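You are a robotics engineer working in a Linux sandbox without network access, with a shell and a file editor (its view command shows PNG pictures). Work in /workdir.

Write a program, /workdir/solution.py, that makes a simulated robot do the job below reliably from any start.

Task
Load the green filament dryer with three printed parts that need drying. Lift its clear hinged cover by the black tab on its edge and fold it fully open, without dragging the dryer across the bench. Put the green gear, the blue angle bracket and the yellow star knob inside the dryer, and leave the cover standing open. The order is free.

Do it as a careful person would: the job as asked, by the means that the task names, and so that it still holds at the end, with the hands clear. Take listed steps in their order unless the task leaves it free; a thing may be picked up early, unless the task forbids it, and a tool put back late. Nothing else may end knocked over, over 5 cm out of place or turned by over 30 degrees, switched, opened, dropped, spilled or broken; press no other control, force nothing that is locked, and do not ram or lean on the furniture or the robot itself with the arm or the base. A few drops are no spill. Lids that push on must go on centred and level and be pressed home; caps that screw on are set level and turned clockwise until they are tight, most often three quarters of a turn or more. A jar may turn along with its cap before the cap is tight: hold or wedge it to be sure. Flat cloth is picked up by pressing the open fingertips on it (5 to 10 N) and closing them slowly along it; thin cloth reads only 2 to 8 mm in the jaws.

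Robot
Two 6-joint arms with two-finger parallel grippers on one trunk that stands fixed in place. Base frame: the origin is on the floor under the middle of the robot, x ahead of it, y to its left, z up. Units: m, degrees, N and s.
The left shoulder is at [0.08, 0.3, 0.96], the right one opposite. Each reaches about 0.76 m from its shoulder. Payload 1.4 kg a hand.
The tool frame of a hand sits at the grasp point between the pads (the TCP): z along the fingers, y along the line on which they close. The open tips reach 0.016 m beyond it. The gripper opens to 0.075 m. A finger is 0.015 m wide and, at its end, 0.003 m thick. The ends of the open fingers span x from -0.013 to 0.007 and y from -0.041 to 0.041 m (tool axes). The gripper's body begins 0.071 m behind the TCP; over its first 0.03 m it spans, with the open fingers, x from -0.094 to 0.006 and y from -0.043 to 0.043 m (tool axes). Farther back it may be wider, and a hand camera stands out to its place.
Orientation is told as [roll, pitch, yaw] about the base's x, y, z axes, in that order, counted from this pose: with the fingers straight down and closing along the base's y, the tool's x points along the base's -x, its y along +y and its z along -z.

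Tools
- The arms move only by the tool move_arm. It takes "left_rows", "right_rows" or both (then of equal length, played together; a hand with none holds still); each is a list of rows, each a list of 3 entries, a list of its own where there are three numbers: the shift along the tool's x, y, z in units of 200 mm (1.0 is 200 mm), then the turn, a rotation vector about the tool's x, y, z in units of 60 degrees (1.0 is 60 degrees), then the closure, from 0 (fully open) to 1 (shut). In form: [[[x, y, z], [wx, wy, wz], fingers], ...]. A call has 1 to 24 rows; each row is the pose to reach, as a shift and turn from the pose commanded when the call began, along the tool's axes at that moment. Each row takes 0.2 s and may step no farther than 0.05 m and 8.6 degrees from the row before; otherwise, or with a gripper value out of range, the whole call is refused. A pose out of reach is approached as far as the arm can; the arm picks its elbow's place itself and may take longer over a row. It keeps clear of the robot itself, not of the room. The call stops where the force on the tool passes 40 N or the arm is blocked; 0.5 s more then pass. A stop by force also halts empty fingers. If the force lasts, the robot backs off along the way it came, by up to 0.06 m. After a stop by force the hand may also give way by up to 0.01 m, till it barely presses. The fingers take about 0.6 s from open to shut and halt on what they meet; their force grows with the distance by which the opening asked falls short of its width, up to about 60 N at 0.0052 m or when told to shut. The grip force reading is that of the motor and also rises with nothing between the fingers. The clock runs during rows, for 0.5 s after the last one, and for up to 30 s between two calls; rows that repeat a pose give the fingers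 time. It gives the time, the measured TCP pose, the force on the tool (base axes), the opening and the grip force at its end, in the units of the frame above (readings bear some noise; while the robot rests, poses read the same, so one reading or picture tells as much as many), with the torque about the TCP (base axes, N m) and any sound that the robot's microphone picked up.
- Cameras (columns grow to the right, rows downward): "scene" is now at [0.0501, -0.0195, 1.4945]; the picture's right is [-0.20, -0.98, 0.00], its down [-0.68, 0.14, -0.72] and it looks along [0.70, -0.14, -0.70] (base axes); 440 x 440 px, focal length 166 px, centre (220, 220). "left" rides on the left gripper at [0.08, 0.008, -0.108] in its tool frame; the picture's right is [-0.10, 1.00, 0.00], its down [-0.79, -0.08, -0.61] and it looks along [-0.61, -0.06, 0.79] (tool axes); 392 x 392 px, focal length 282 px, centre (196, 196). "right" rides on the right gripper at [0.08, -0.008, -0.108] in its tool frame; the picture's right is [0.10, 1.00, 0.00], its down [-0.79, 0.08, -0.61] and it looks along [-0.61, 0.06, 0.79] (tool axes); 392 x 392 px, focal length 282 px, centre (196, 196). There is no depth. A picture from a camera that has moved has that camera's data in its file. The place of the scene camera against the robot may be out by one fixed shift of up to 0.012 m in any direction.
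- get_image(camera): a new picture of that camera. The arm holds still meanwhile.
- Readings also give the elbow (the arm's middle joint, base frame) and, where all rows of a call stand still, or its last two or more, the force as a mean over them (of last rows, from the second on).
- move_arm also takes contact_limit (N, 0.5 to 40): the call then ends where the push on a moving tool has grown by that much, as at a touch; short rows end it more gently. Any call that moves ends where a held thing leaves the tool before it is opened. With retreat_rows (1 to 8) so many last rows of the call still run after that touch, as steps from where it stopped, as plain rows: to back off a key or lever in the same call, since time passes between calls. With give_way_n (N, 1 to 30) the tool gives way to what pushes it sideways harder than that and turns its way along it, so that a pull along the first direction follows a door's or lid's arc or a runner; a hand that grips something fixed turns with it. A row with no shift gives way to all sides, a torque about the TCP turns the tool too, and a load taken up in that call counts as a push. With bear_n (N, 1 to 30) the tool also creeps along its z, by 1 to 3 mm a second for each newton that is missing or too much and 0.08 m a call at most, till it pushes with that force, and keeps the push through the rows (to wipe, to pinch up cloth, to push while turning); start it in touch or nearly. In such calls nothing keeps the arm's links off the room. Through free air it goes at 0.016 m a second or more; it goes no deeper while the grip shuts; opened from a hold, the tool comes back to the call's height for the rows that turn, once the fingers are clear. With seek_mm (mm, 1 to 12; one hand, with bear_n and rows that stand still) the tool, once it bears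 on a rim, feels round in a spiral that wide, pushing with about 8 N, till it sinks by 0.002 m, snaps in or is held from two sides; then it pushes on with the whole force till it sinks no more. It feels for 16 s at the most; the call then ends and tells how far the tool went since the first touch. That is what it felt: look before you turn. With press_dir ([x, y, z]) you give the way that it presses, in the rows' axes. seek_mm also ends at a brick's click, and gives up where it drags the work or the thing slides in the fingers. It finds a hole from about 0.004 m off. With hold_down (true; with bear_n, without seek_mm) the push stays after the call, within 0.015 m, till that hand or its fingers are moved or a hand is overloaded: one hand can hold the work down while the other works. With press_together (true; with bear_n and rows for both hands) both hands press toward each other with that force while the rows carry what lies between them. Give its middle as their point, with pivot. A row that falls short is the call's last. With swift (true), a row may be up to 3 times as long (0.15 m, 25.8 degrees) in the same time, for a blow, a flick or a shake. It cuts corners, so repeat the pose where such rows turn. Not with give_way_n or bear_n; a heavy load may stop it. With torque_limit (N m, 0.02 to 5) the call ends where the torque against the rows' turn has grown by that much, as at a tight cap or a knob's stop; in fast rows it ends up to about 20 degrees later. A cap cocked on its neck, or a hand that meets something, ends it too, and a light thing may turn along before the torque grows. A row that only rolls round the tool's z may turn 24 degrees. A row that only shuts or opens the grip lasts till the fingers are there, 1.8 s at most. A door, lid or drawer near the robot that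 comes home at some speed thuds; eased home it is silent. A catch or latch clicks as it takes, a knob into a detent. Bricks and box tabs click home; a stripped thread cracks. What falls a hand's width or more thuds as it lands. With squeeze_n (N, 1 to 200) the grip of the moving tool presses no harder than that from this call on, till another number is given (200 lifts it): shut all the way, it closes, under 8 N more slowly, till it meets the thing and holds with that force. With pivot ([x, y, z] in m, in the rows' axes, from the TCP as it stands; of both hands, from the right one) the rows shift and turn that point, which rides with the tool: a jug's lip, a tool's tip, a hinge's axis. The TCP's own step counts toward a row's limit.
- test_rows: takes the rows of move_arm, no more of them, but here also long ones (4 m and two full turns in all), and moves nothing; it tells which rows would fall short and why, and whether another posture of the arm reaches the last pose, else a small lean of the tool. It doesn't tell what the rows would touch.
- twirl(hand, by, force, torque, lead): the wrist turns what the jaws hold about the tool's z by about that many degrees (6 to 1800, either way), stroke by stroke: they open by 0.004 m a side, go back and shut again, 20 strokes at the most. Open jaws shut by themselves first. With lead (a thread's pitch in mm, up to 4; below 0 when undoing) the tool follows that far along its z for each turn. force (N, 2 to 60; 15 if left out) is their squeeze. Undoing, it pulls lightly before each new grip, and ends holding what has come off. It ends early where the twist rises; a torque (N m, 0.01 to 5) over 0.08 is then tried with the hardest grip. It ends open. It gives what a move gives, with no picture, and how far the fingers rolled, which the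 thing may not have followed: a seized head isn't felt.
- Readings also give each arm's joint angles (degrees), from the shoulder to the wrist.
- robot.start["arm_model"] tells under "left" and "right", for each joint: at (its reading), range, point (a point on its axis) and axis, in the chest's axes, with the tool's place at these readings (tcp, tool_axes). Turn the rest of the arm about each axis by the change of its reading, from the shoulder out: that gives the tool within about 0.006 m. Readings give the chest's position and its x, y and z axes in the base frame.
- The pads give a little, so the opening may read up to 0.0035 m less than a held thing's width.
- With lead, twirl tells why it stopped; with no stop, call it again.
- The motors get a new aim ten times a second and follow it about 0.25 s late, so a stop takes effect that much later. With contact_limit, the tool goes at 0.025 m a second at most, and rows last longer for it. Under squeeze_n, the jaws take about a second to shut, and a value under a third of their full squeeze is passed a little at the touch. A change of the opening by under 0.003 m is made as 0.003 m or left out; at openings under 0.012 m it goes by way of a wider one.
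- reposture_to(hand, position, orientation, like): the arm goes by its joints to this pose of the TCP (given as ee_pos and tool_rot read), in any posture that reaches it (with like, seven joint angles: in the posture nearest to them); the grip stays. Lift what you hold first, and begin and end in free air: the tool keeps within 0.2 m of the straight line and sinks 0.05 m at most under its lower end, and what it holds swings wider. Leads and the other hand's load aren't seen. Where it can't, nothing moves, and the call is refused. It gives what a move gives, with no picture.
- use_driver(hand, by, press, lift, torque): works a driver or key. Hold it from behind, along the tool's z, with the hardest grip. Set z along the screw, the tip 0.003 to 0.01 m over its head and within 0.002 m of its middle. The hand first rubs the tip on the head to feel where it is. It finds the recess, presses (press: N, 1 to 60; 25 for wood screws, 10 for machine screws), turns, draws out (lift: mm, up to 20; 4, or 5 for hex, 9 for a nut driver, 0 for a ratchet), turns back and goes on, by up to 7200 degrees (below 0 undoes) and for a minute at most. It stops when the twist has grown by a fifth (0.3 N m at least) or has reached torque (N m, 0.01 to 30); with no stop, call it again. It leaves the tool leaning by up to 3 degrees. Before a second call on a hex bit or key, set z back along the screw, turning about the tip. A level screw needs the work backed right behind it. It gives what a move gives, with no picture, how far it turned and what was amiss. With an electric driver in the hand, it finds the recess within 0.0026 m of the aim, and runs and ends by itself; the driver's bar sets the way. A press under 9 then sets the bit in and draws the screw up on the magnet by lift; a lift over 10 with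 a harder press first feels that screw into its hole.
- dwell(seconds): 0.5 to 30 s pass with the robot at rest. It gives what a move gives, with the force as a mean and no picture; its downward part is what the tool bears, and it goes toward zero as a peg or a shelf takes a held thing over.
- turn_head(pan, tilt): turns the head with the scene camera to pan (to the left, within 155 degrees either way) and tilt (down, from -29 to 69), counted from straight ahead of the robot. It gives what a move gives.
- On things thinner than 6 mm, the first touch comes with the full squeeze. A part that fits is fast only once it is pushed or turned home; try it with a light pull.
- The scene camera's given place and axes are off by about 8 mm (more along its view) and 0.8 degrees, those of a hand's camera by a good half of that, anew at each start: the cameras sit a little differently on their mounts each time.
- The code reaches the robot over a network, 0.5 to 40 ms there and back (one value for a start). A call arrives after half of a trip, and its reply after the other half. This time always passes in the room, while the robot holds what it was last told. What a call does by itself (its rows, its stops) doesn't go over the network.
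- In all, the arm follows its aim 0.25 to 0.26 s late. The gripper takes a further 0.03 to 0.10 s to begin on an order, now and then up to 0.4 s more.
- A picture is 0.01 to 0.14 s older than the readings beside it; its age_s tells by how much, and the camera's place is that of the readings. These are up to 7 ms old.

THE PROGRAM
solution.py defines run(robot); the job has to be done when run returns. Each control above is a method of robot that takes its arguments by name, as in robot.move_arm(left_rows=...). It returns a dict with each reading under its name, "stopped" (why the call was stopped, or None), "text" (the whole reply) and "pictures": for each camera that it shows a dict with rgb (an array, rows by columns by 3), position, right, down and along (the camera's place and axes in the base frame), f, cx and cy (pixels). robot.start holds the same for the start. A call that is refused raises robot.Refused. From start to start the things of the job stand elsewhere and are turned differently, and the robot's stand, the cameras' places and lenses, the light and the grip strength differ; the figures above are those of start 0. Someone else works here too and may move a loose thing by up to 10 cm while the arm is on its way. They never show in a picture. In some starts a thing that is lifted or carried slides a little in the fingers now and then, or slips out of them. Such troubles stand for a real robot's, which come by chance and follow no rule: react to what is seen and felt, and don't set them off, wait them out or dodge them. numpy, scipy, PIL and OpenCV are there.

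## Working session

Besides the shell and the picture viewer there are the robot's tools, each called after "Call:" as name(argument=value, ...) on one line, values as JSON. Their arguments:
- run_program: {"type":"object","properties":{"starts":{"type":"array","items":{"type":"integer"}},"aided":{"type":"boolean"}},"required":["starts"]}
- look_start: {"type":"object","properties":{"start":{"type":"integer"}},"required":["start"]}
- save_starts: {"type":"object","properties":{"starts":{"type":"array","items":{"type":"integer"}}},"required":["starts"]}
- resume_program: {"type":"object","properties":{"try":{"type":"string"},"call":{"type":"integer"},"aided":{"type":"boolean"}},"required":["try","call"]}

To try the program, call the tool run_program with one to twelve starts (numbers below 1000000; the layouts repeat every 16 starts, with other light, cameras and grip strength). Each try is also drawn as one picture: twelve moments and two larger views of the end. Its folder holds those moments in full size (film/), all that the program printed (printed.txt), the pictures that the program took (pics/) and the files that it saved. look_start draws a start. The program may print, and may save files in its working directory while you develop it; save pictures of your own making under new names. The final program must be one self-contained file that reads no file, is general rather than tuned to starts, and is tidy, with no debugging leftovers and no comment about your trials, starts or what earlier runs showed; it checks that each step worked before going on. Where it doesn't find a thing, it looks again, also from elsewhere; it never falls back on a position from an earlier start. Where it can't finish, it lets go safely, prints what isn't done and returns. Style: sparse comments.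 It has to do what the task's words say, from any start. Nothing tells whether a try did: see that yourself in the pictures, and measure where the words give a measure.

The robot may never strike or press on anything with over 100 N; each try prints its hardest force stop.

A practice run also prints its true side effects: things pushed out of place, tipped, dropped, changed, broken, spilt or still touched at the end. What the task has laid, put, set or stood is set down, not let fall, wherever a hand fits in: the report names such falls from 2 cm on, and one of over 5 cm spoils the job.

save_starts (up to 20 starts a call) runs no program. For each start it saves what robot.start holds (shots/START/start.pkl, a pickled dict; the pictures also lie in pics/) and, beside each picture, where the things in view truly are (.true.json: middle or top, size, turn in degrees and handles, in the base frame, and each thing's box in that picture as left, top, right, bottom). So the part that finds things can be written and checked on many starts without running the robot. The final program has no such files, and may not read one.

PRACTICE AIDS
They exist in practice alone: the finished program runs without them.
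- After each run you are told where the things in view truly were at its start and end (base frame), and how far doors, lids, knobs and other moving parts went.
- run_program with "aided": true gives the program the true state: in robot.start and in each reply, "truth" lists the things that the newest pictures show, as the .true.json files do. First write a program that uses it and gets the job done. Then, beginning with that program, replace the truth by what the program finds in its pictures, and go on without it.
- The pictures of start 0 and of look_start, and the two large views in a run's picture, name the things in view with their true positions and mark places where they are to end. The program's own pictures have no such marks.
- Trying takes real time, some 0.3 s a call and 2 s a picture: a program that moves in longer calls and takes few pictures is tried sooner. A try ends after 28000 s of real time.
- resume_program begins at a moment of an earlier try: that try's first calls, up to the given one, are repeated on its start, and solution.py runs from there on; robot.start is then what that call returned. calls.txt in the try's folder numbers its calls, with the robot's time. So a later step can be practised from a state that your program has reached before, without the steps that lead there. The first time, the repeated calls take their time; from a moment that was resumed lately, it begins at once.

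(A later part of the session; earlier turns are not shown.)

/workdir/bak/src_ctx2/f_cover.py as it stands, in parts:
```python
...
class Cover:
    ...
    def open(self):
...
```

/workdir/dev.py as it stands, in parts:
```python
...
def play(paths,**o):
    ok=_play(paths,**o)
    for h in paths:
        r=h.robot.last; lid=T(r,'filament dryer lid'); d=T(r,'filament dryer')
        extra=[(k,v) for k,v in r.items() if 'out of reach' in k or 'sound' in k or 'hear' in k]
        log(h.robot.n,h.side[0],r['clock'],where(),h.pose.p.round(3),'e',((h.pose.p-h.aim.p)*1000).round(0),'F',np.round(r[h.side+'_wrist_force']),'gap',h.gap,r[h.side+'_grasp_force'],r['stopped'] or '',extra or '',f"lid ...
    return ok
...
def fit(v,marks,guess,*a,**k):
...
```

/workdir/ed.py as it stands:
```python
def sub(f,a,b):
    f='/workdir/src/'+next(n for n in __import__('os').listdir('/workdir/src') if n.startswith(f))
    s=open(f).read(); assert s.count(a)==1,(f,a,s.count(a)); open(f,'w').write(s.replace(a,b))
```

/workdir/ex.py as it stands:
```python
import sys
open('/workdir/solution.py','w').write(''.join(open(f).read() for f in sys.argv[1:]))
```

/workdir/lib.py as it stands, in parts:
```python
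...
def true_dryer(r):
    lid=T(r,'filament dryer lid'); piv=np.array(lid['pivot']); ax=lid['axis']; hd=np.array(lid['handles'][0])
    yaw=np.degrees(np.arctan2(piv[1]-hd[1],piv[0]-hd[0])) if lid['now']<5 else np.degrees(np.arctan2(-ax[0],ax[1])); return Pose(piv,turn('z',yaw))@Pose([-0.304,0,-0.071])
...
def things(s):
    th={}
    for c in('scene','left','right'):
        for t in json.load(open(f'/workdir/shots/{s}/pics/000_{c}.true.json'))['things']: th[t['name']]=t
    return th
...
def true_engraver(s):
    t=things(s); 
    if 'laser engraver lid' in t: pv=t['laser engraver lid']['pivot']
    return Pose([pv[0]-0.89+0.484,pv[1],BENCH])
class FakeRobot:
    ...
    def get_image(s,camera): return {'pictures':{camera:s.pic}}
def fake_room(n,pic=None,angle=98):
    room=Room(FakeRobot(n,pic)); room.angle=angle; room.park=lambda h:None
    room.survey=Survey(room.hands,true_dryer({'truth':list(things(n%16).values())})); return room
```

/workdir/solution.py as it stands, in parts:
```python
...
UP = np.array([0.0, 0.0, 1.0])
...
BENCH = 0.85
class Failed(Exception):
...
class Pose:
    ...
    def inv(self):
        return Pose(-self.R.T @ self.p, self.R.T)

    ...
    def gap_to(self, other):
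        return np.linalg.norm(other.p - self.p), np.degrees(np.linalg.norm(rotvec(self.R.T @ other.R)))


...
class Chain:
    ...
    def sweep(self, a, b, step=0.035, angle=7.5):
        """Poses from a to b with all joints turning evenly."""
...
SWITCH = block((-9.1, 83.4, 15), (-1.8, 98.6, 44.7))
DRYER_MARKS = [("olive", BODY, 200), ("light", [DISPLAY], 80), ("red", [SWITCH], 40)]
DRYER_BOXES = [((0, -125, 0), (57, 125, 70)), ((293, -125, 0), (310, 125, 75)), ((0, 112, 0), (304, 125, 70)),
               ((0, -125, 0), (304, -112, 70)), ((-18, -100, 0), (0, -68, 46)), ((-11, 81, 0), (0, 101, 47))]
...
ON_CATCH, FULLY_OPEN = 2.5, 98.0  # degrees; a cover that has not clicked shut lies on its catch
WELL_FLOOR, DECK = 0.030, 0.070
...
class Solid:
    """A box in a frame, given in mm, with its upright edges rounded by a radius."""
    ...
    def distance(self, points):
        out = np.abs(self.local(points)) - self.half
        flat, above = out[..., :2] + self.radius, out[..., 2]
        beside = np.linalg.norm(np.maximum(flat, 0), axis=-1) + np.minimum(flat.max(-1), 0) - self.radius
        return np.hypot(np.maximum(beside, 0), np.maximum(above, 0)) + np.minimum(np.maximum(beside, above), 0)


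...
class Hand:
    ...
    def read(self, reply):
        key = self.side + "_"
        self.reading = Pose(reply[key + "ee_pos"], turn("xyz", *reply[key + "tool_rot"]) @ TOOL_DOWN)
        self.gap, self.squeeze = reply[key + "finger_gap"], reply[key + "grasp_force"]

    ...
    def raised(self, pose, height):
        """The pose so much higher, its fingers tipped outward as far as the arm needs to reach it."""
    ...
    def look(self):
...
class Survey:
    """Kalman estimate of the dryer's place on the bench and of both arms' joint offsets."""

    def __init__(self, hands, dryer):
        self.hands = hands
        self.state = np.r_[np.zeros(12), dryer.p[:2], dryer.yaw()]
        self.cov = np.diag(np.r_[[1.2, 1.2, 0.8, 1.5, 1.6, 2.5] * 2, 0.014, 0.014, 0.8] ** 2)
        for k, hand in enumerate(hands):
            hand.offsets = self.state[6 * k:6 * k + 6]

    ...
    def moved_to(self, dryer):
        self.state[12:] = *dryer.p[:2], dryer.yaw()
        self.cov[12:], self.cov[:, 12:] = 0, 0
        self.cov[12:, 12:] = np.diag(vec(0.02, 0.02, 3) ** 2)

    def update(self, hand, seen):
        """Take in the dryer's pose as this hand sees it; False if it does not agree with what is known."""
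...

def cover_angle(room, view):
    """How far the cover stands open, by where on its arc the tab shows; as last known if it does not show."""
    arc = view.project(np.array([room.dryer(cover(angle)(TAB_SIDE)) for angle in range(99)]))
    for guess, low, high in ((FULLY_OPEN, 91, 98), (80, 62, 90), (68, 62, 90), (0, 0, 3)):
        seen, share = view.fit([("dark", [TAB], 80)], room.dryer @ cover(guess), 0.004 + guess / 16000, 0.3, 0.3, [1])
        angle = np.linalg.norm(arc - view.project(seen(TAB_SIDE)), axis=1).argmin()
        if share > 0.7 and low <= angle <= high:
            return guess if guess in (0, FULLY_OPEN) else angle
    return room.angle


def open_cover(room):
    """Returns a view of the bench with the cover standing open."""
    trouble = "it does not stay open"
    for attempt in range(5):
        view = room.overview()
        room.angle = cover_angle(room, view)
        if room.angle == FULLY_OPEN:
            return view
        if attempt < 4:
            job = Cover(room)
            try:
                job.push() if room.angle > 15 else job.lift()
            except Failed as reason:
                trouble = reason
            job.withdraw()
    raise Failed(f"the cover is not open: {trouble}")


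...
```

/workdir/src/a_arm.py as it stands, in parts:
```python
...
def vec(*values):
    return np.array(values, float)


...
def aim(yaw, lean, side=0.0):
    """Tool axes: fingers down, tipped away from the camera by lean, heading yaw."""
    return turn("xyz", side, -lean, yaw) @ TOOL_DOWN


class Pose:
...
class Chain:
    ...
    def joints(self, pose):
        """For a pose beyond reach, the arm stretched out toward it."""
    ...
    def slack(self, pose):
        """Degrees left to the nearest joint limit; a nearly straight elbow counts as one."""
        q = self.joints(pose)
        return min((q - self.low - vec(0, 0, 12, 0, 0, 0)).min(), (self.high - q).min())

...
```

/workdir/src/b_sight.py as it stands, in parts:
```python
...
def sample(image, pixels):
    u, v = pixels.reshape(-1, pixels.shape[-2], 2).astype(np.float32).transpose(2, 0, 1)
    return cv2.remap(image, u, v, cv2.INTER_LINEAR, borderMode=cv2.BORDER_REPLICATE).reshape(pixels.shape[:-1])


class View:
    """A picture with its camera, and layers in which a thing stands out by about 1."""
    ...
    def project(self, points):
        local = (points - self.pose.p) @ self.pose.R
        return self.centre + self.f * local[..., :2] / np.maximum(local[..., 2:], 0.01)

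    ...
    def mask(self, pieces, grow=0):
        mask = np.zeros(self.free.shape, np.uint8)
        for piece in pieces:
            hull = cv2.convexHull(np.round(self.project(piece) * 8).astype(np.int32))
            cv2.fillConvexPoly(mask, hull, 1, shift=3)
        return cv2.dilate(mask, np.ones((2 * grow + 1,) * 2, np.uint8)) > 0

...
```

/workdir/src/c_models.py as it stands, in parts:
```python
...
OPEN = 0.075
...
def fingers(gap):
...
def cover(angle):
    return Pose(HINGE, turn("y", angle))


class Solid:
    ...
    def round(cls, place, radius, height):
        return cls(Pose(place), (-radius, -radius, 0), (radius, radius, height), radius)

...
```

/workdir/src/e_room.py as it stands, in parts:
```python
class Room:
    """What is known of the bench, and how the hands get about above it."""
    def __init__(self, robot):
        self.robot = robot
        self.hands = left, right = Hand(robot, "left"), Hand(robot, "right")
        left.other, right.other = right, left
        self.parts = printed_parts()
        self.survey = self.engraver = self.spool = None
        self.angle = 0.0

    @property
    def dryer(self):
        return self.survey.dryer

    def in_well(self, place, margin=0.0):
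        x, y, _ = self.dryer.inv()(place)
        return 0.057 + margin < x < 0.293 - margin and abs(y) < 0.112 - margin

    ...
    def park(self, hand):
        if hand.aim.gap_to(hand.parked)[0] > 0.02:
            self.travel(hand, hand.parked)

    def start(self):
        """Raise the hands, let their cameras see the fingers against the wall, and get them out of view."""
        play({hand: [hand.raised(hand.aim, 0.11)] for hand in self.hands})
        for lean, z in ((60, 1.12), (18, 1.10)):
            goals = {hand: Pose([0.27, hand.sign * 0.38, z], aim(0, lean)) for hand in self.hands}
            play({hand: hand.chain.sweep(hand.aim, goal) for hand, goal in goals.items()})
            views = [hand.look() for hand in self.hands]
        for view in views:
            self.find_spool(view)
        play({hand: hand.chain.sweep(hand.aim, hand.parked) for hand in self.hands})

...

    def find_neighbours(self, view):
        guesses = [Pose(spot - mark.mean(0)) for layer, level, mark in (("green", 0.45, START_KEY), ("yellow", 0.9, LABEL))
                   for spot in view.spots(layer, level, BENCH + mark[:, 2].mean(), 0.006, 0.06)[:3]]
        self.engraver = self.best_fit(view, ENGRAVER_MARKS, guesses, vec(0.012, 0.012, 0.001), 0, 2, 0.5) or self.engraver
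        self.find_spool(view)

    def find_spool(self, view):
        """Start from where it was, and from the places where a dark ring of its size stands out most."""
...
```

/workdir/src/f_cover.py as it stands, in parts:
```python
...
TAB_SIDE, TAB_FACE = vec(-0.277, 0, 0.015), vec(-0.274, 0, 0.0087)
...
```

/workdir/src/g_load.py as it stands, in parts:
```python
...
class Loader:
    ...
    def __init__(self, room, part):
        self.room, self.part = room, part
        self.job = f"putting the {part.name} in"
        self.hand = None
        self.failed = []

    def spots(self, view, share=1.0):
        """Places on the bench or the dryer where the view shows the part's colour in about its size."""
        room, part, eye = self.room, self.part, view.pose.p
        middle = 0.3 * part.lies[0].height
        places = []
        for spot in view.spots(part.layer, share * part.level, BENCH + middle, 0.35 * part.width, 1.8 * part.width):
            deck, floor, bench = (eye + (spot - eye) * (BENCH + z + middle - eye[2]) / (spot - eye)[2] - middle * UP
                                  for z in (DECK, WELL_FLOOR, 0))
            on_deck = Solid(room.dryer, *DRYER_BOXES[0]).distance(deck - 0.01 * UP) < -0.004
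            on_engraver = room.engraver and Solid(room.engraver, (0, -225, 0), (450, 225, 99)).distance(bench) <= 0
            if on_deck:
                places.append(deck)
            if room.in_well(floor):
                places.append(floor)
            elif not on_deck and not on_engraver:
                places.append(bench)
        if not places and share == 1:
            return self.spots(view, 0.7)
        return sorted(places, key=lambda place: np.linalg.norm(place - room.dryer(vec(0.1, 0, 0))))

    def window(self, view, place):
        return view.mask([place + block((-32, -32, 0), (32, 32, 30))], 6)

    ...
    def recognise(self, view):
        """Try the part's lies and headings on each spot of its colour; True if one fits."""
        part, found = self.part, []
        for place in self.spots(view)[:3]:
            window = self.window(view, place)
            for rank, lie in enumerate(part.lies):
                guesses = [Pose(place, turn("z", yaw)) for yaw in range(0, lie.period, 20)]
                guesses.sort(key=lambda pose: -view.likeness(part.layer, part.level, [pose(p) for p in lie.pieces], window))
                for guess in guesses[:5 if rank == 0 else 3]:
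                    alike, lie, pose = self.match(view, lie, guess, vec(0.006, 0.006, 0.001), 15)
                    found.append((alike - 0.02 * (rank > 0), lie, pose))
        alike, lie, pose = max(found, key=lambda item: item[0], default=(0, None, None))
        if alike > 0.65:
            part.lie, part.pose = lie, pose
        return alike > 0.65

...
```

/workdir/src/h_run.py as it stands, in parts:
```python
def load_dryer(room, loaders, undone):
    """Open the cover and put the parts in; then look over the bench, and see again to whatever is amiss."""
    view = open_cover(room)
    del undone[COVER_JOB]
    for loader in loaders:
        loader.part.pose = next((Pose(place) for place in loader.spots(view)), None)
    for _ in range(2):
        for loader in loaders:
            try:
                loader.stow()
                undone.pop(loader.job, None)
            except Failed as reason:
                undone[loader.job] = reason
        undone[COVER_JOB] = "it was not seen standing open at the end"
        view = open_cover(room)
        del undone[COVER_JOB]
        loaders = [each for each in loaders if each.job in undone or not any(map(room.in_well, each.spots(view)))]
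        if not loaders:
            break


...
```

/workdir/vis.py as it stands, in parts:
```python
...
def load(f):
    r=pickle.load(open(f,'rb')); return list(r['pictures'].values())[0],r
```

View /workdir/pics/m.png

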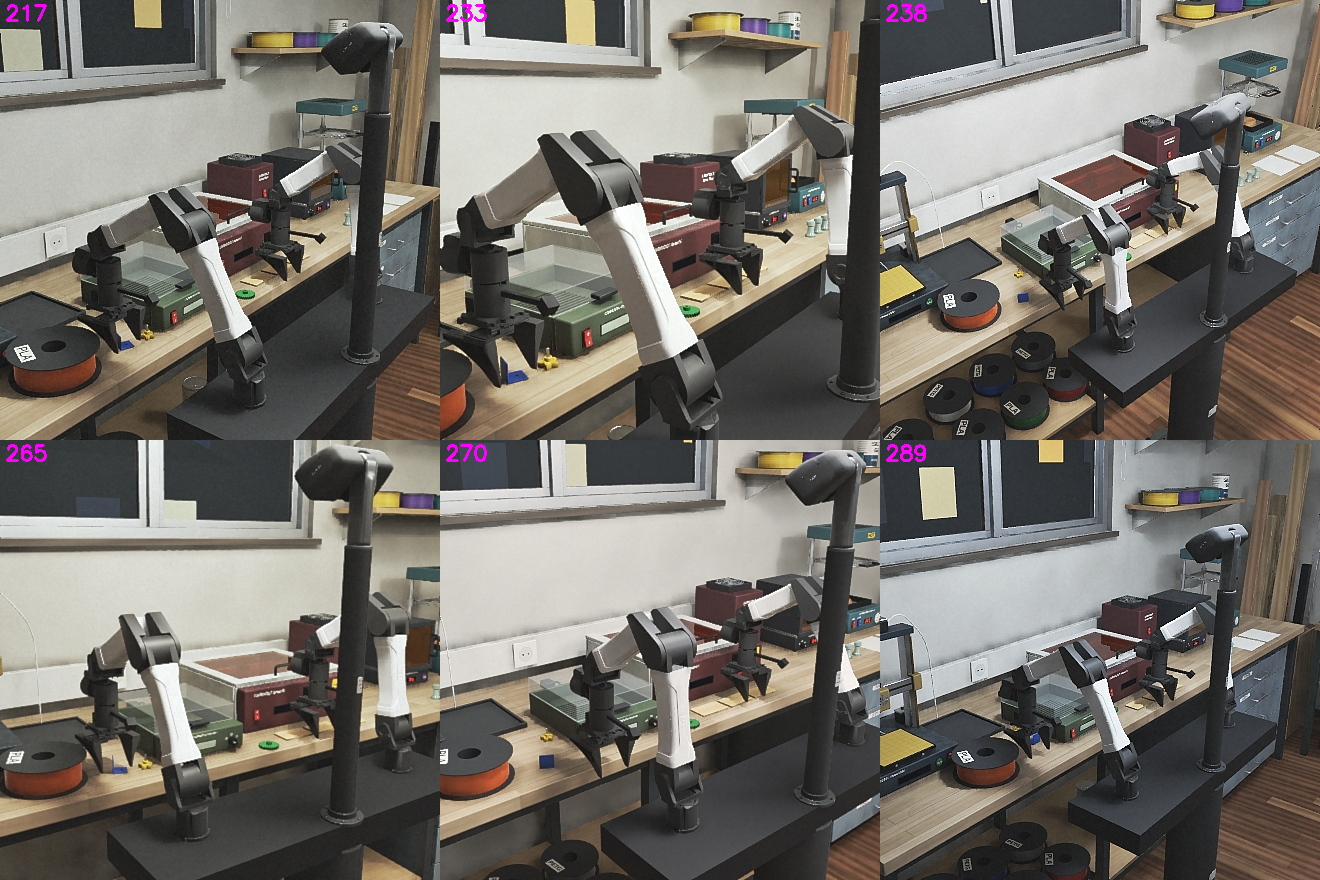

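```bash
cd /workdir && cat > t20.py <<'E'
from lib import *
np.set_printoptions(suppress=True,linewidth=200,precision=3)
fs=[pickle.load(open(f'shots/{n}/start.pkl','rb'))['pictures'][c] for n in range(200,300) for c in('left','right')]
print('f',min(p['f'] for p in fs),max(p['f'] for p in fs),{p['rgb'].shape for p in fs})
room=fake_room(0)
L=[]
for s in range(16):
    th=things(s); d=true_dryer({'truth':list(th.values())})
    pts={'front':d(vec([0,-.125,0],[0,.125,0],[0,0,0],[0,0,.07])),'back':d(vec([.3,-.125,.07],[.3,.125,.07])),'tab':np.array([d(cover(a)(TAB_SIDE)) for a in(0,80,98)])}
    e=true_engraver(s); pts['eng']=e(vec([0,.217,0],[0,.217,.13],[0,-.06,.05],[0,-.2,.1],[0,-.217,0]))
    sp=np.array(th['filament spool']['centre']); pts['spool']=sp+vec([-.1,0,-.03],[0,.1,0],[0,-.1,0],[.1,0,.03])
    pts['lparts']=d(vec([-.06,.1,0],[0,.25,0],[.2,.2,0],[.1,.15,0])); pts['rparts']=d(vec([-.06,-.1,0],[-.04,-.25,0],[.06,-.2,0],[.1,-.15,0]))
    L.append(pts)
keys=list(L[0]); P={k:np.concatenate([l[k] for l in L]) for k in keys}
for hand in room.hands:
    v=View(room.robot.start['pictures'][hand.side]); v.f=max(p['f'] for p in fs)
    v.pose=hand.told_mount; free=v.free.copy(); free[v.mask(fingers(OPEN),3)]=0; free[int(.72*392):]=0
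    res=[]
    want=['front','back','tab']+(['spool','lparts'] if hand.sign>0 else ['eng','rparts'])
    for x,y,z,yaw,lean in product(np.arange(0.08,0.34,0.04),np.arange(0.1,0.5,0.05),np.arange(0.98,1.22,0.04),range(-45,16,10),range(0,36,6)):
        pose=Pose([x,hand.sign*y,z],aim(hand.sign*yaw,lean)); sl=hand.chain.slack(pose)
        if sl<6: continue
        v.pose=pose@hand.told_mount
        c={}
        for k in keys:
            px=v.project(P[k]); ok=(px>4).all(1)&(px<387).all(1); c[k]=(ok*sample(free,px[None])[0]).mean()
        res.append((np.mean([c[k] for k in want]),(x,y,z,yaw,lean),sl,c))
    res.sort(key=lambda r:-r[0])
    for r in res[:10]: print(hand.side,'%.2f'%r[0],np.array(r[1]),round(r[2]),{k:round(float(a),2) for k,a in r[3].items()},hand.chain.joints(Pose([r[1][0],hand.sign*r[1][1],r[1][2]],aim(hand.sign*r[1][3],r[1][4]))).round())
E
time python3 t20.py
```

```text
f 281.5 281.5 {(392, 392, 3)}
left 0.74 [  0.32   0.4    1.06 -35.    30.  ] 8 {'front': 0.95, 'back': 0.72, 'tab': 0.33, 'eng': 0.3, 'spool': 0.7, 'lparts': 0.98, 'rparts': 0.5} [ 29.  -5.  78.  93. -27. -61.]
left 0.74 [  0.32   0.35   1.06 -35.    30.  ] 13 {'front': 0.98, 'back': 0.94, 'tab': 0.33, 'eng': 0.41, 'spool': 0.45, 'lparts': 0.98, 'rparts': 0.58} [ 19. -11.  83.  89. -24. -50.]
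left 0.73 [ 0.24  0.25  1.1  -5.   30.  ] 8 {'front': 0.7, 'back': 0.91, 'tab': 0.31, 'eng': 0.03, 'spool': 0.73, 'lparts': 1.0, 'rparts': 0.09} [-19. -28.  85.  94.   7.  12.]
left 0.73 [  0.32   0.45   1.02 -45.    30.  ] 7 {'front': 0.78, 'back': 0.97, 'tab': 0.02, 'eng': 0.03, 'spool': 0.88, 'lparts': 0.98, 'rparts': 0.51} [ 39.   4.  78.  95. -30. -83.]
left 0.72 [  0.32   0.35   1.06 -35.    24.  ] 9 {'front': 0.98, 'back': 0.94, 'tab': 0.18, 'eng': 0.36, 'spool': 0.5, 'lparts': 1.0, 'rparts': 0.55} [ 15.  -7.  79.  92. -18. -48.]
left 0.72 [  0.24   0.3    1.06 -25.    30.  ] 12 {'front': 0.98, 'back': 0.84, 'tab': 0.19, 'eng': 0.26, 'spool': 0.59, 'lparts': 1.0, 'rparts': 0.67} [  8. -32.  96.  90. -16. -29.]
left 0.72 [  0.24   0.35   1.06 -25.    30.  ] 8 {'front': 0.98, 'back': 0.59, 'tab': 0.27, 'eng': 0.32, 'spool': 0.73, 'lparts': 1.0, 'rparts': 0.55} [ 26. -27.  94.  94. -23. -47.]
left 0.71 [  0.32   0.35   1.02 -35.    30.  ] 22 {'front': 0.98, 'back': 0.94, 'tab': 0.19, 'eng': 0.26, 'spool': 0.47, 'lparts': 0.98, 'rparts': 0.53} [ 19. -13.  94.  80. -24. -50.]
left 0.70 [ 0.24  0.15  1.06  5.   30.  ] 11 {'front': 0.78, 'back': 0.91, 'tab': 0.33, 'eng': 0.01, 'spool': 0.52, 'lparts': 0.98, 'rparts': 0.09} [-49. -17.  88.  90.  24.  50.]
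left 0.70 [  0.28   0.35   1.06 -35.    30.  ] 9 {'front': 1.0, 'back': 0.94, 'tab': 0.09, 'eng': 0.57, 'spool': 0.48, 'lparts': 1.0, 'rparts': 0.81} [ 22. -18.  88.  93. -25. -54.]
right 0.74 [  0.32   0.35   1.06 -35.    30.  ] 13 {'front': 0.98, 'back': 0.94, 'tab': 0.33, 'eng': 0.45, 'spool': 0.32, 'lparts': 0.48, 'rparts': 0.98} [-19. -11.  83.  89.  24.  50.]
right 0.72 [  0.32   0.4    1.06 -35.    30.  ] 8 {'front': 0.95, 'back': 0.8, 'tab': 0.33, 'eng': 0.56, 'spool': 0.42, 'lparts': 0.34, 'rparts': 0.97} [-29.  -5.  78.  93.  27.  61.]
right 0.70 [  0.32   0.35   1.06 -35.    24.  ] 9 {'front': 0.98, 'back': 0.94, 'tab': 0.15, 'eng': 0.45, 'spool': 0.25, 'lparts': 0.35, 'rparts': 1.0} [-15.  -7.  79.  92.  18.  48.]
right 0.70 [  0.32   0.35   1.02 -35.    30.  ] 22 {'front': 0.98, 'back': 0.93, 'tab': 0.15, 'eng': 0.45, 'spool': 0.28, 'lparts': 0.34, 'rparts': 1.0} [-19. -13.  94.  80.  24.  50.]
right 0.70 [  0.2    0.25   1.06 -45.    30.  ] 7 {'front': 0.98, 'back': 0.84, 'tab': 0.33, 'eng': 0.36, 'spool': 0.44, 'lparts': 0.76, 'rparts': 0.98} [ 10. -38.  98.  94.  17.  32.]
right 0.70 [  0.32   0.3    1.06 -35.    30.  ] 17 {'front': 0.98, 'back': 0.91, 'tab': 0.27, 'eng': 0.41, 'spool': 0.31, 'lparts': 0.61, 'rparts': 0.92} [ -7. -14.  86.  85.  19.  38.]
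right 0.70 [  0.28   0.35   1.06 -35.    30.  ] 9 {'front': 1.0, 'back': 0.97, 'tab': 0.06, 'eng': 0.45, 'spool': 0.5, 'lparts': 0.66, 'rparts': 1.0} [-22. -18.  88.  93.  25.  54.]
right 0.70 [  0.24   0.25   1.1  -25.    30.  ] 8 {'front': 1.0, 'back': 0.88, 'tab': 0.23, 'eng': 0.39, 'spool': 0.51, 'lparts': 0.72, 'rparts': 0.98} [ 13. -28.  85.  94.   6.  11.]
right 0.69 [  0.28   0.4    1.02 -35.    30.  ] 14 {'front': 0.91, 'back': 0.94, 'tab': 0.04, 'eng': 0.59, 'spool': 0.28, 'lparts': 0.41, 'rparts': 0.99} [-34. -13.  94.  88.  28.  67.]
right 0.69 [  0.32   0.3    1.1  -35.    30.  ] 8 {'front': 1.0, 'back': 0.91, 'tab': 0.33, 'eng': 0.41, 'spool': 0.63, 'lparts': 0.67, 'rparts': 0.81} [ -7. -11.  74.  94.  19.  38.]
real	0m4.260s
user	0m4.242s
sys	0m0.177s
```

```bash
cd /workdir && python3 - <<'E'
from ed import sub
s=open('src/e_room.py').read()
a=s.index('    def start(self):'); b=s.index('    def find_neighbours(self, view):')
new='''    def swing_both(self, goal_of):
        play({hand: hand.chain.sweep(hand.aim, goal_of(hand)) for hand in self.hands})

    def both_look(self, x, y, z, yaw, lean):
        """Pictures of both hands, from this pose of the left one and from its mirror image."""
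        self.swing_both(lambda hand: Pose([x, hand.sign * y, z], aim(hand.sign * yaw, lean)))
        return [hand.look() for hand in self.hands]

    def start(self):
        """Raise the hands, let their cameras see the fingers against the wall, and get them out of view."""
        play({hand: [hand.raised(hand.aim, 0.11)] for hand in self.hands})
        self.both_look(0.27, 0.38, 1.12, 0, 60)
        for view in self.both_look(0.27, 0.38, 1.10, 0, 18):
            self.find_spool(view)
        self.swing_both(lambda hand: hand.parked)

    @staticmethod
    def best_fit(view, marks, guesses, shift, tilt, heading, least):
        fits = [view.fit(marks, guess, shift, tilt, heading, [1]) for guess in guesses]
        pose, share = max(fits, key=lambda fit: fit[1], default=(None, 0))
        return pose if share > least else None

    def find_dryer(self, view, shift, tilt):
        guesses = [Pose(spot - SWITCH.mean(0)) for spot in view.spots("red", 0.8, BENCH + 0.03, 0.008, 0.035)]
        return self.best_fit(view, DRYER_MARKS, ([self.dryer] if self.survey else []) + guesses, shift, tilt, 10, 0.52)

    def scene_views(self):
        """A picture by the scene camera that shows the dryer, with the head turned if need be; else none."""
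        for pan in (None, 0, 30, -30) if self.has_head else (None, None):
            if pan is not None:
                self.robot.turn_head(pan=pan, tilt=45)
            view = View(self.robot.get_image(camera="scene")["pictures"]["scene"])
            seen = self.find_dryer(view, 0.014, 0.8)
            if seen:
                if not self.survey:
                    self.survey = Survey(self.hands, seen, 0.014, 0.8)
                elif np.any(np.array(self.dryer.gap_to(seen)) > (0.045, 4)):
                    self.survey.moved_to(seen)
                view.pose = self.dryer @ seen.inv() @ view.pose
                return [view]
        return []

    def hand_views(self):
        """Pictures by the hands: of the dryer, of where its cover stands when open, and of the bench beside it."""
        views = self.both_look(0.27, 0.31, 1.06, -30, 28)
        sights = [(hand, view, self.find_dryer(view, 0.02, 2.5)) for hand, view in zip(self.hands, views)]
        sights = [(hand, view, hand.pose.inv() @ seen) for hand, view, seen in sights if seen]
        for hand, _, in_tool in sights:
            self.survey = self.survey or Survey(self.hands, hand.pose @ in_tool, 0.03, 3)
            if not self.survey.update(hand, hand.pose @ in_tool):
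                self.survey.moved_to(hand.pose @ in_tool)
                self.survey.update(hand, hand.pose @ in_tool)
        views = []
        for hand, view, in_tool in sights:
            view.pose = self.dryer @ in_tool.inv() @ hand.mount
            views.append(view)
        if views:
            views += self.both_look(0.30, 0.29, 1.12, -25, 52) + self.both_look(0.23, 0.32, 1.06, 4, 24)
        self.swing_both(lambda hand: hand.parked)
        return views

    def overview(self):
        """Pictures of the whole bench. The arms may hide much of it from a scene camera that is not on the head."""
        for hand in self.hands:
            self.park(hand)
        first, second = (self.scene_views, self.hand_views)[::1 if self.has_head else -1]
        views = first() or second()
        if not views:
            raise Failed("the dryer is not to be seen")
        for view in views:
            self.find_neighbours(view)
        return views

'''
open('src/e_room.py','w').write(s[:a]+new+s[b:])
sub('e','''        self.angle = 0.0

''','''        self.angle = 0.0
        self.has_head = "head pan, tilt" in robot.start

''')
sub('d','''    def __init__(self, hands, dryer):''','''    def __init__(self, hands, dryer, shift, heading):''')
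sub('d','''* 2, 0.014, 0.014, 0.8] ** 2)''','''* 2, shift, shift, heading] ** 2)''')
sub('f','''def cover_angle(room, view):''','''def cover_angle(room, views):''')
sub('f','''    arc = view.project(np.array([room.dryer(cover(angle)(TAB_SIDE)) for angle in range(99)]))
    for guess, low, high in ((FULLY_OPEN, 91, 98), (80, 62, 90), (68, 62, 90), (0, 0, 3)):
''','''    arc = np.array([room.dryer(cover(angle)(TAB_SIDE)) for angle in range(99)])
    for (guess, low, high), view in product(((FULLY_OPEN, 91, 98), (80, 62, 90), (68, 62, 90), (0, 0, 3)), views):
''')
sub('f','''np.linalg.norm(arc - view.project(seen(TAB_SIDE)), axis=1)''','''np.linalg.norm(view.project(arc) - view.project(seen(TAB_SIDE)), axis=1)''')
sub('f','''"""Returns a view of the bench''','''"""Returns views of the bench''')
sub('f','''        view = room.overview()
        room.angle = cover_angle(room, view)
        if room.angle == FULLY_OPEN:
            return view
''','''        views = room.overview()
        room.angle = cover_angle(room, views)
        if room.angle == FULLY_OPEN:
            return views
''')
s=open('src/h_run.py').read().replace('view = open_cover','views = open_cover').replace('spots(view)','spots(views)'); open('src/h_run.py','w').write(s)
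s=open('src/g_load.py').read()
a=s.index('    def spots(self, view, share=1.0):'); b=s.index('    def window(self')
new='''    def spots_in(self, view, level):
        """Places on the bench or the dryer where the view shows the part's colour in about its size."""
        room, part, eye = self.room, self.part, view.pose.p
        middle = 0.3 * part.lies[0].height
        for spot in view.spots(part.layer, level, BENCH + middle, 0.35 * part.width, 1.8 * part.width):
            deck, floor, bench = (eye + (spot - eye) * (BENCH + z + middle - eye[2]) / (spot - eye)[2] - middle * UP
                                  for z in (DECK, WELL_FLOOR, 0))
            on_deck = Solid(room.dryer, *DRYER_BOXES[0]).distance(deck - 0.01 * UP) < -0.004
            on_engraver = room.engraver and Solid(room.engraver, (0, -225, 0), (450, 225, 99)).distance(bench) <= 0
            if on_deck:
                yield deck
            if room.in_well(floor):
                yield floor
            elif not on_deck and not on_engraver:
                yield bench

    def spots(self, views):
        """Those places in all the views, the nearest to the dryer first; fainter ones only where there is none."""
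        for share in (1.0, 0.7):
            places = [place for view in views for place in self.spots_in(view, share * self.part.level)]
            if places:
                break
        return sorted(places, key=lambda place: np.linalg.norm(place - self.room.dryer(vec(0.1, 0, 0))))

'''
s=s[:a]+new+s[b:]
s=s.replace('self.spots(view)','self.spots([view])')
open('src/g_load.py','w').write(s)
E
cat > eH.py <<'E'

_ri=Room.__init__
def ri(s,robot): _ri(s,robot); s.has_head=False
Room.__init__=ri
E
python3 ex.py src/*.py dev.py eH.py && python3 -c "import ast;ast.parse(open('solution.py').read())"
```

```text
(no output)
```

Call:
run_program(starts=[217,238,4], aided=true)

```text
start 217: the program ran to its end; ended at 220 s after 134 calls; force stops 0; side effects: none; picture: runs/034_start217/film.png
truly, at the start (base frame, m): filament dryer lid middle [0.57, 0.05, 0.955], turned to -0.0 degrees (shut 0.0, open 98.0); plastic gear middle [0.366, -0.137, 0.858], turned -89.0 degrees; filament dryer well top [0.575, 0.05, 0.88], turned -90.0 degrees; plastic bracket middle [0.432, 0.279, 0.868], turned -22.0 degrees; yellow knob middle [0.417, 0.217, 0.867], turned 128.0 degrees; filament dryer middle [0.553, 0.05, 0.885], turned -90.0 degrees; plywood blank middle [0.404, -0.26, 0.853], turned -91.0 degrees; plywood blank middle [0.404, -0.372, 0.853], turned -87.0 degrees; filament dryer switch middle [0.394, 0.14, 0.882], turned to -7.0 degrees (shut -7.0, open 7.0); filament spool middle [0.469, 0.455, 0.882], turned 157.0 degrees; plywood blank middle [0.404, -0.484, 0.853], turned -93.0 degrees; laser engraver start key middle [0.481, -0.42, 0.905], slid to -0.0 (shut 0.0, open 0.002); filament printer stop key middle [0.576, 0.502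, 0.88], slid to -0.0 (shut 0.0, open 0.002); laser engraver lid middle [0.707, -0.36, 0.987], turned to 0.0 degrees (shut 0.0, open 88.0)
truly, at the end (base frame, m): filament dryer lid middle [0.759, 0.05, 1.051], turned to 98.0 degrees (shut 0.0, open 98.0); plastic gear middle [0.512, -0.018, 0.888], turned -60.0 degrees; filament dryer well top [0.575, 0.05, 0.88], turned -90.0 degrees; plastic bracket middle [0.517, 0.112, 0.898], turned -47.0 degrees; yellow knob middle [0.532, 0.05, 0.897], turned 126.0 degrees; filament dryer middle [0.553, 0.05, 0.885], turned -90.0 degrees; plywood blank middle [0.404, -0.484, 0.853], turned -93.0 degrees; plywood blank middle [0.404, -0.372, 0.853], turned -87.0 degrees; laser engraver stop key middle [0.481, -0.47, 0.905], slid to -0.0 (shut 0.0, open 0.002); filament spool middle [0.469, 0.455, 0.882], turned 157.0 degrees; filament printer stop key middle [0.576, 0.502, 0.88], slid to -0.0 (shut 0.0, open 0.002)
truly, parts that move: filament dryer lid turns from 0 (shut) to 98 (open) degrees: -0 at the start, -0 to 98 on the way, 98 at the end; filament dryer switch turns from -7 (shut) to 7 (open) degrees: -7 at the start, -7 to -7 on the way, -7 at the end; laser engraver start key slides from 0 (shut) to 2 (open) mm: -0 at the start, -0 to -0 on the way, -0 at the end; filament printer stop key slides from 0 (shut) to 2 (open) mm: -0 at the start, -0 to -0 on the way, -0 at the end; laser engraver lid turns from 0 (shut) to 88 (open) degrees: 0 at the start, 0 to 0 on the way, 0 at the end; laser engraver switch turns from -7 (shut) to 7 (open) degrees: -7 at the start, -7 to -7 on the way, -7 at the end; laser engraver stop key slides from 0 (shut) to 2 (open) mm: -0 at the start, -0 to -0 on the way, -0 at the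 end; filament dryer heat dial turns from 0 (shut) to 120 (open) degrees: 0 at the start, 0 to 0 on the way, 0 at the end
calls 134 pics 42 clock 219.5

start 238: the program ran to its end; ended at 264 s after 144 calls; force stops 0; side effects: none; picture: runs/034_start238/film.png
truly, at the start (base frame, m): filament dryer lid middle [0.62, 0.15, 0.955], turned to -0.0 degrees (shut 0.0, open 98.0); plastic gear middle [0.413, -0.043, 0.858], turned -11.0 degrees; plastic bracket middle [0.462, 0.386, 0.868], turned 61.0 degrees; yellow knob middle [0.584, 0.317, 0.867], turned 55.0 degrees; filament dryer middle [0.603, 0.15, 0.885], turned -90.0 degrees; plywood blank middle [0.454, -0.272, 0.853], turned -87.0 degrees; plywood blank middle [0.454, -0.384, 0.853], turned -93.0 degrees; filament dryer switch middle [0.444, 0.24, 0.882], turned to -7.0 degrees (shut -7.0, open 7.0); plywood blank middle [0.454, -0.16, 0.853], turned -91.0 degrees; filament dryer heat dial middle [0.441, 0.066, 0.878], turned to 0.0 degrees (shut 0.0, open 120.0); filament spool middle [0.519, 0.555, 0.882], turned 157.0 degrees; laser engraver lid middle [0.757, -0.26, 0.987], turned to 0.0 degrees (shut 0.0, open 88.0)
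truly, at the end (base frame, m): filament dryer lid middle [0.62, 0.15, 0.955], turned to -0.0 degrees (shut 0.0, open 98.0); plastic gear middle [0.413, -0.043, 0.858], turned -11.0 degrees; plastic bracket middle [0.462, 0.386, 0.868], turned 61.0 degrees; yellow knob middle [0.584, 0.317, 0.867], turned 55.0 degrees; filament dryer middle [0.603, 0.15, 0.885], turned -90.0 degrees; plywood blank middle [0.454, -0.384, 0.853], turned -93.0 degrees; filament spool middle [0.519, 0.555, 0.882], turned 157.0 degrees; filament dryer switch middle [0.444, 0.24, 0.882], turned to -7.0 degrees (shut -7.0, open 7.0); plywood blank middle [0.454, -0.272, 0.853], turned -87.0 degrees
truly, parts that move: filament dryer lid turns from 0 (shut) to 98 (open) degrees: -0 at the start, -0 to -0 on the way, -0 at the end; filament dryer switch turns from -7 (shut) to 7 (open) degrees: -7 at the start, -7 to -7 on the way, -7 at the end; filament dryer heat dial turns from 0 (shut) to 120 (open) degrees: 0 at the start, 0 to 0 on the way, 0 at the end; laser engraver lid turns from 0 (shut) to 88 (open) degrees: 0 at the start, 0 to 0 on the way, 0 at the end; laser engraver stop key slides from 0 (shut) to 2 (open) mm: -0 at the start, -0 to -0 on the way, -0 at the end; laser engraver start key slides from 0 (shut) to 2 (open) mm: -0 at the start, -0 to -0 on the way, -0 at the end; laser engraver switch turns from -7 (shut) to 7 (open) degrees: -7 at the start, -7 to -7 on the way, -7 at the end
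F: the dryer is not where it was
F: the dryer is not where it was
F: the dryer is not where it was
F: the dryer is not where it was
F: the cover is not open: the dryer is not where it was
Stopped: the cover is not open: the dryer is not where it was.
Not done: opening the cover (the work stopped before it).
Not done: putting the green gear in (the work stopped before it).
Not done: putting the blue angle bracket in (the work stopped before it).
Not done: putting the yellow star knob in (the work stopped before it).
calls 144 pics 46 clock 264.4

start 4: the program ran to its end; ended at 281 s after 186 calls; force stops 5, the hardest at 52 N; side effects: none; picture: runs/034_start4/film.png
truly, at the start (base frame, m): filament dryer lid middle [0.52, -0.05, 0.955], turned to -0.0 degrees (shut 0.0, open 98.0); plastic gear middle [0.38, -0.25, 0.858], turned -172.0 degrees; filament dryer well top [0.525, -0.05, 0.88], turned -90.0 degrees; plastic bracket middle [0.332, 0.12, 0.868], turned -2.0 degrees; yellow knob middle [0.542, 0.178, 0.867], turned -144.0 degrees; filament dryer middle [0.503, -0.05, 0.885], turned -90.0 degrees; plywood blank middle [0.354, -0.36, 0.853], turned -91.0 degrees; laser engraver switch middle [0.428, -0.28, 0.905], turned to -7.0 degrees (shut -7.0, open 7.0); filament spool middle [0.419, 0.355, 0.882], turned 157.0 degrees; filament dryer heat dial middle [0.341, -0.134, 0.878], turned to 0.0 degrees (shut 0.0, open 120.0); plywood blank middle [0.354, -0.472, 0.853], turned -87.0 degrees; filament dryer switch middle [0.344, 0.04, 0.882], turned to -7.0 degrees (shut -7.0, open 7.0); plywood blank middle [0.354, -0.584, 0.853], turned -93.0 degrees; filament printer bed middle [0.629, 0.53, 0.928], slid to 0.0 (shut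 -0.085, open 0.015); filament dryer plug middle [0.77, -0.05, 0.871], turned -90.0 degrees; laser engraver lid middle [0.657, -0.46, 0.987], turned to 0.0 degrees (shut 0.0, open 88.0)
truly, at the end (base frame, m): filament dryer lid middle [0.709, -0.05, 1.051], turned to 98.0 degrees (shut 0.0, open 98.0); plastic gear middle [0.468, -0.052, 0.888], turned -174.0 degrees; filament dryer well top [0.525, -0.05, 0.88], turned -90.0 degrees; plastic bracket middle [0.461, 0.01, 0.898], turned -59.0 degrees; yellow knob middle [0.522, 0.008, 0.897], turned -137.0 degrees; filament dryer middle [0.503, -0.05, 0.885], turned -90.0 degrees; plywood blank middle [0.354, -0.472, 0.853], turned -87.0 degrees; plywood blank middle [0.354, -0.584, 0.853], turned -93.0 degrees; laser engraver start key middle [0.431, -0.52, 0.905], slid to -0.0 (shut 0.0, open 0.002); laser engraver stop key middle [0.431, -0.57, 0.905], slid to -0.0 (shut 0.0, open 0.002); plywood blank middle [0.354, -0.36, 0.853], turned -91.0 degrees; filament spool middle [0.419, 0.355, 0.882], turned 157.0 degrees; filament printer switch middle [0.523, 0.665, 0.874], turned to -7.0 degrees (shut -7.0, open 7.0); filament dryer heat dial middle [0.341, -0.134, 0.878], turned to 0.0 degrees (shut 0.0, open 120.0); laser engraver lid middle [0.657, -0.46, 0.987], turned to 0.0 degrees (shut 0.0, open 88.0)
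truly, parts that move: filament dryer lid turns from 0 (shut) to 98 (open) degrees: -0 at the start, -0 to 98 on the way, 98 at the end; laser engraver switch turns from -7 (shut) to 7 (open) degrees: -7 at the start, -7 to -7 on the way, -7 at the end; filament dryer heat dial turns from 0 (shut) to 120 (open) degrees: 0 at the start, 0 to 0 on the way, 0 at the end; filament dryer switch turns from -7 (shut) to 7 (open) degrees: -7 at the start, -7 to -7 on the way, -7 at the end; filament printer bed slides from -85 (shut) to 15 (open) mm: 0 at the start, 0 to 0 on the way, 0 at the end; laser engraver lid turns from 0 (shut) to 88 (open) degrees: 0 at the start, 0 to 0 on the way, 0 at the end; filament printer print head slides from -90 (shut) to 90 (open) mm: 0 at the start, 0 to 0 on the way, 0 at the end; filament printer switch turns from -7 (shut) to 7 (open) degrees: -7 at the start, -7 to -7 on the way, -7 at the end
F: the hand was stopped above it
F: the hand was stopped above it
F: the hand was stopped above it
F: the hand was stopped above it
F: the hand was stopped above it
calls 186 pics 56 clock 280.6
```

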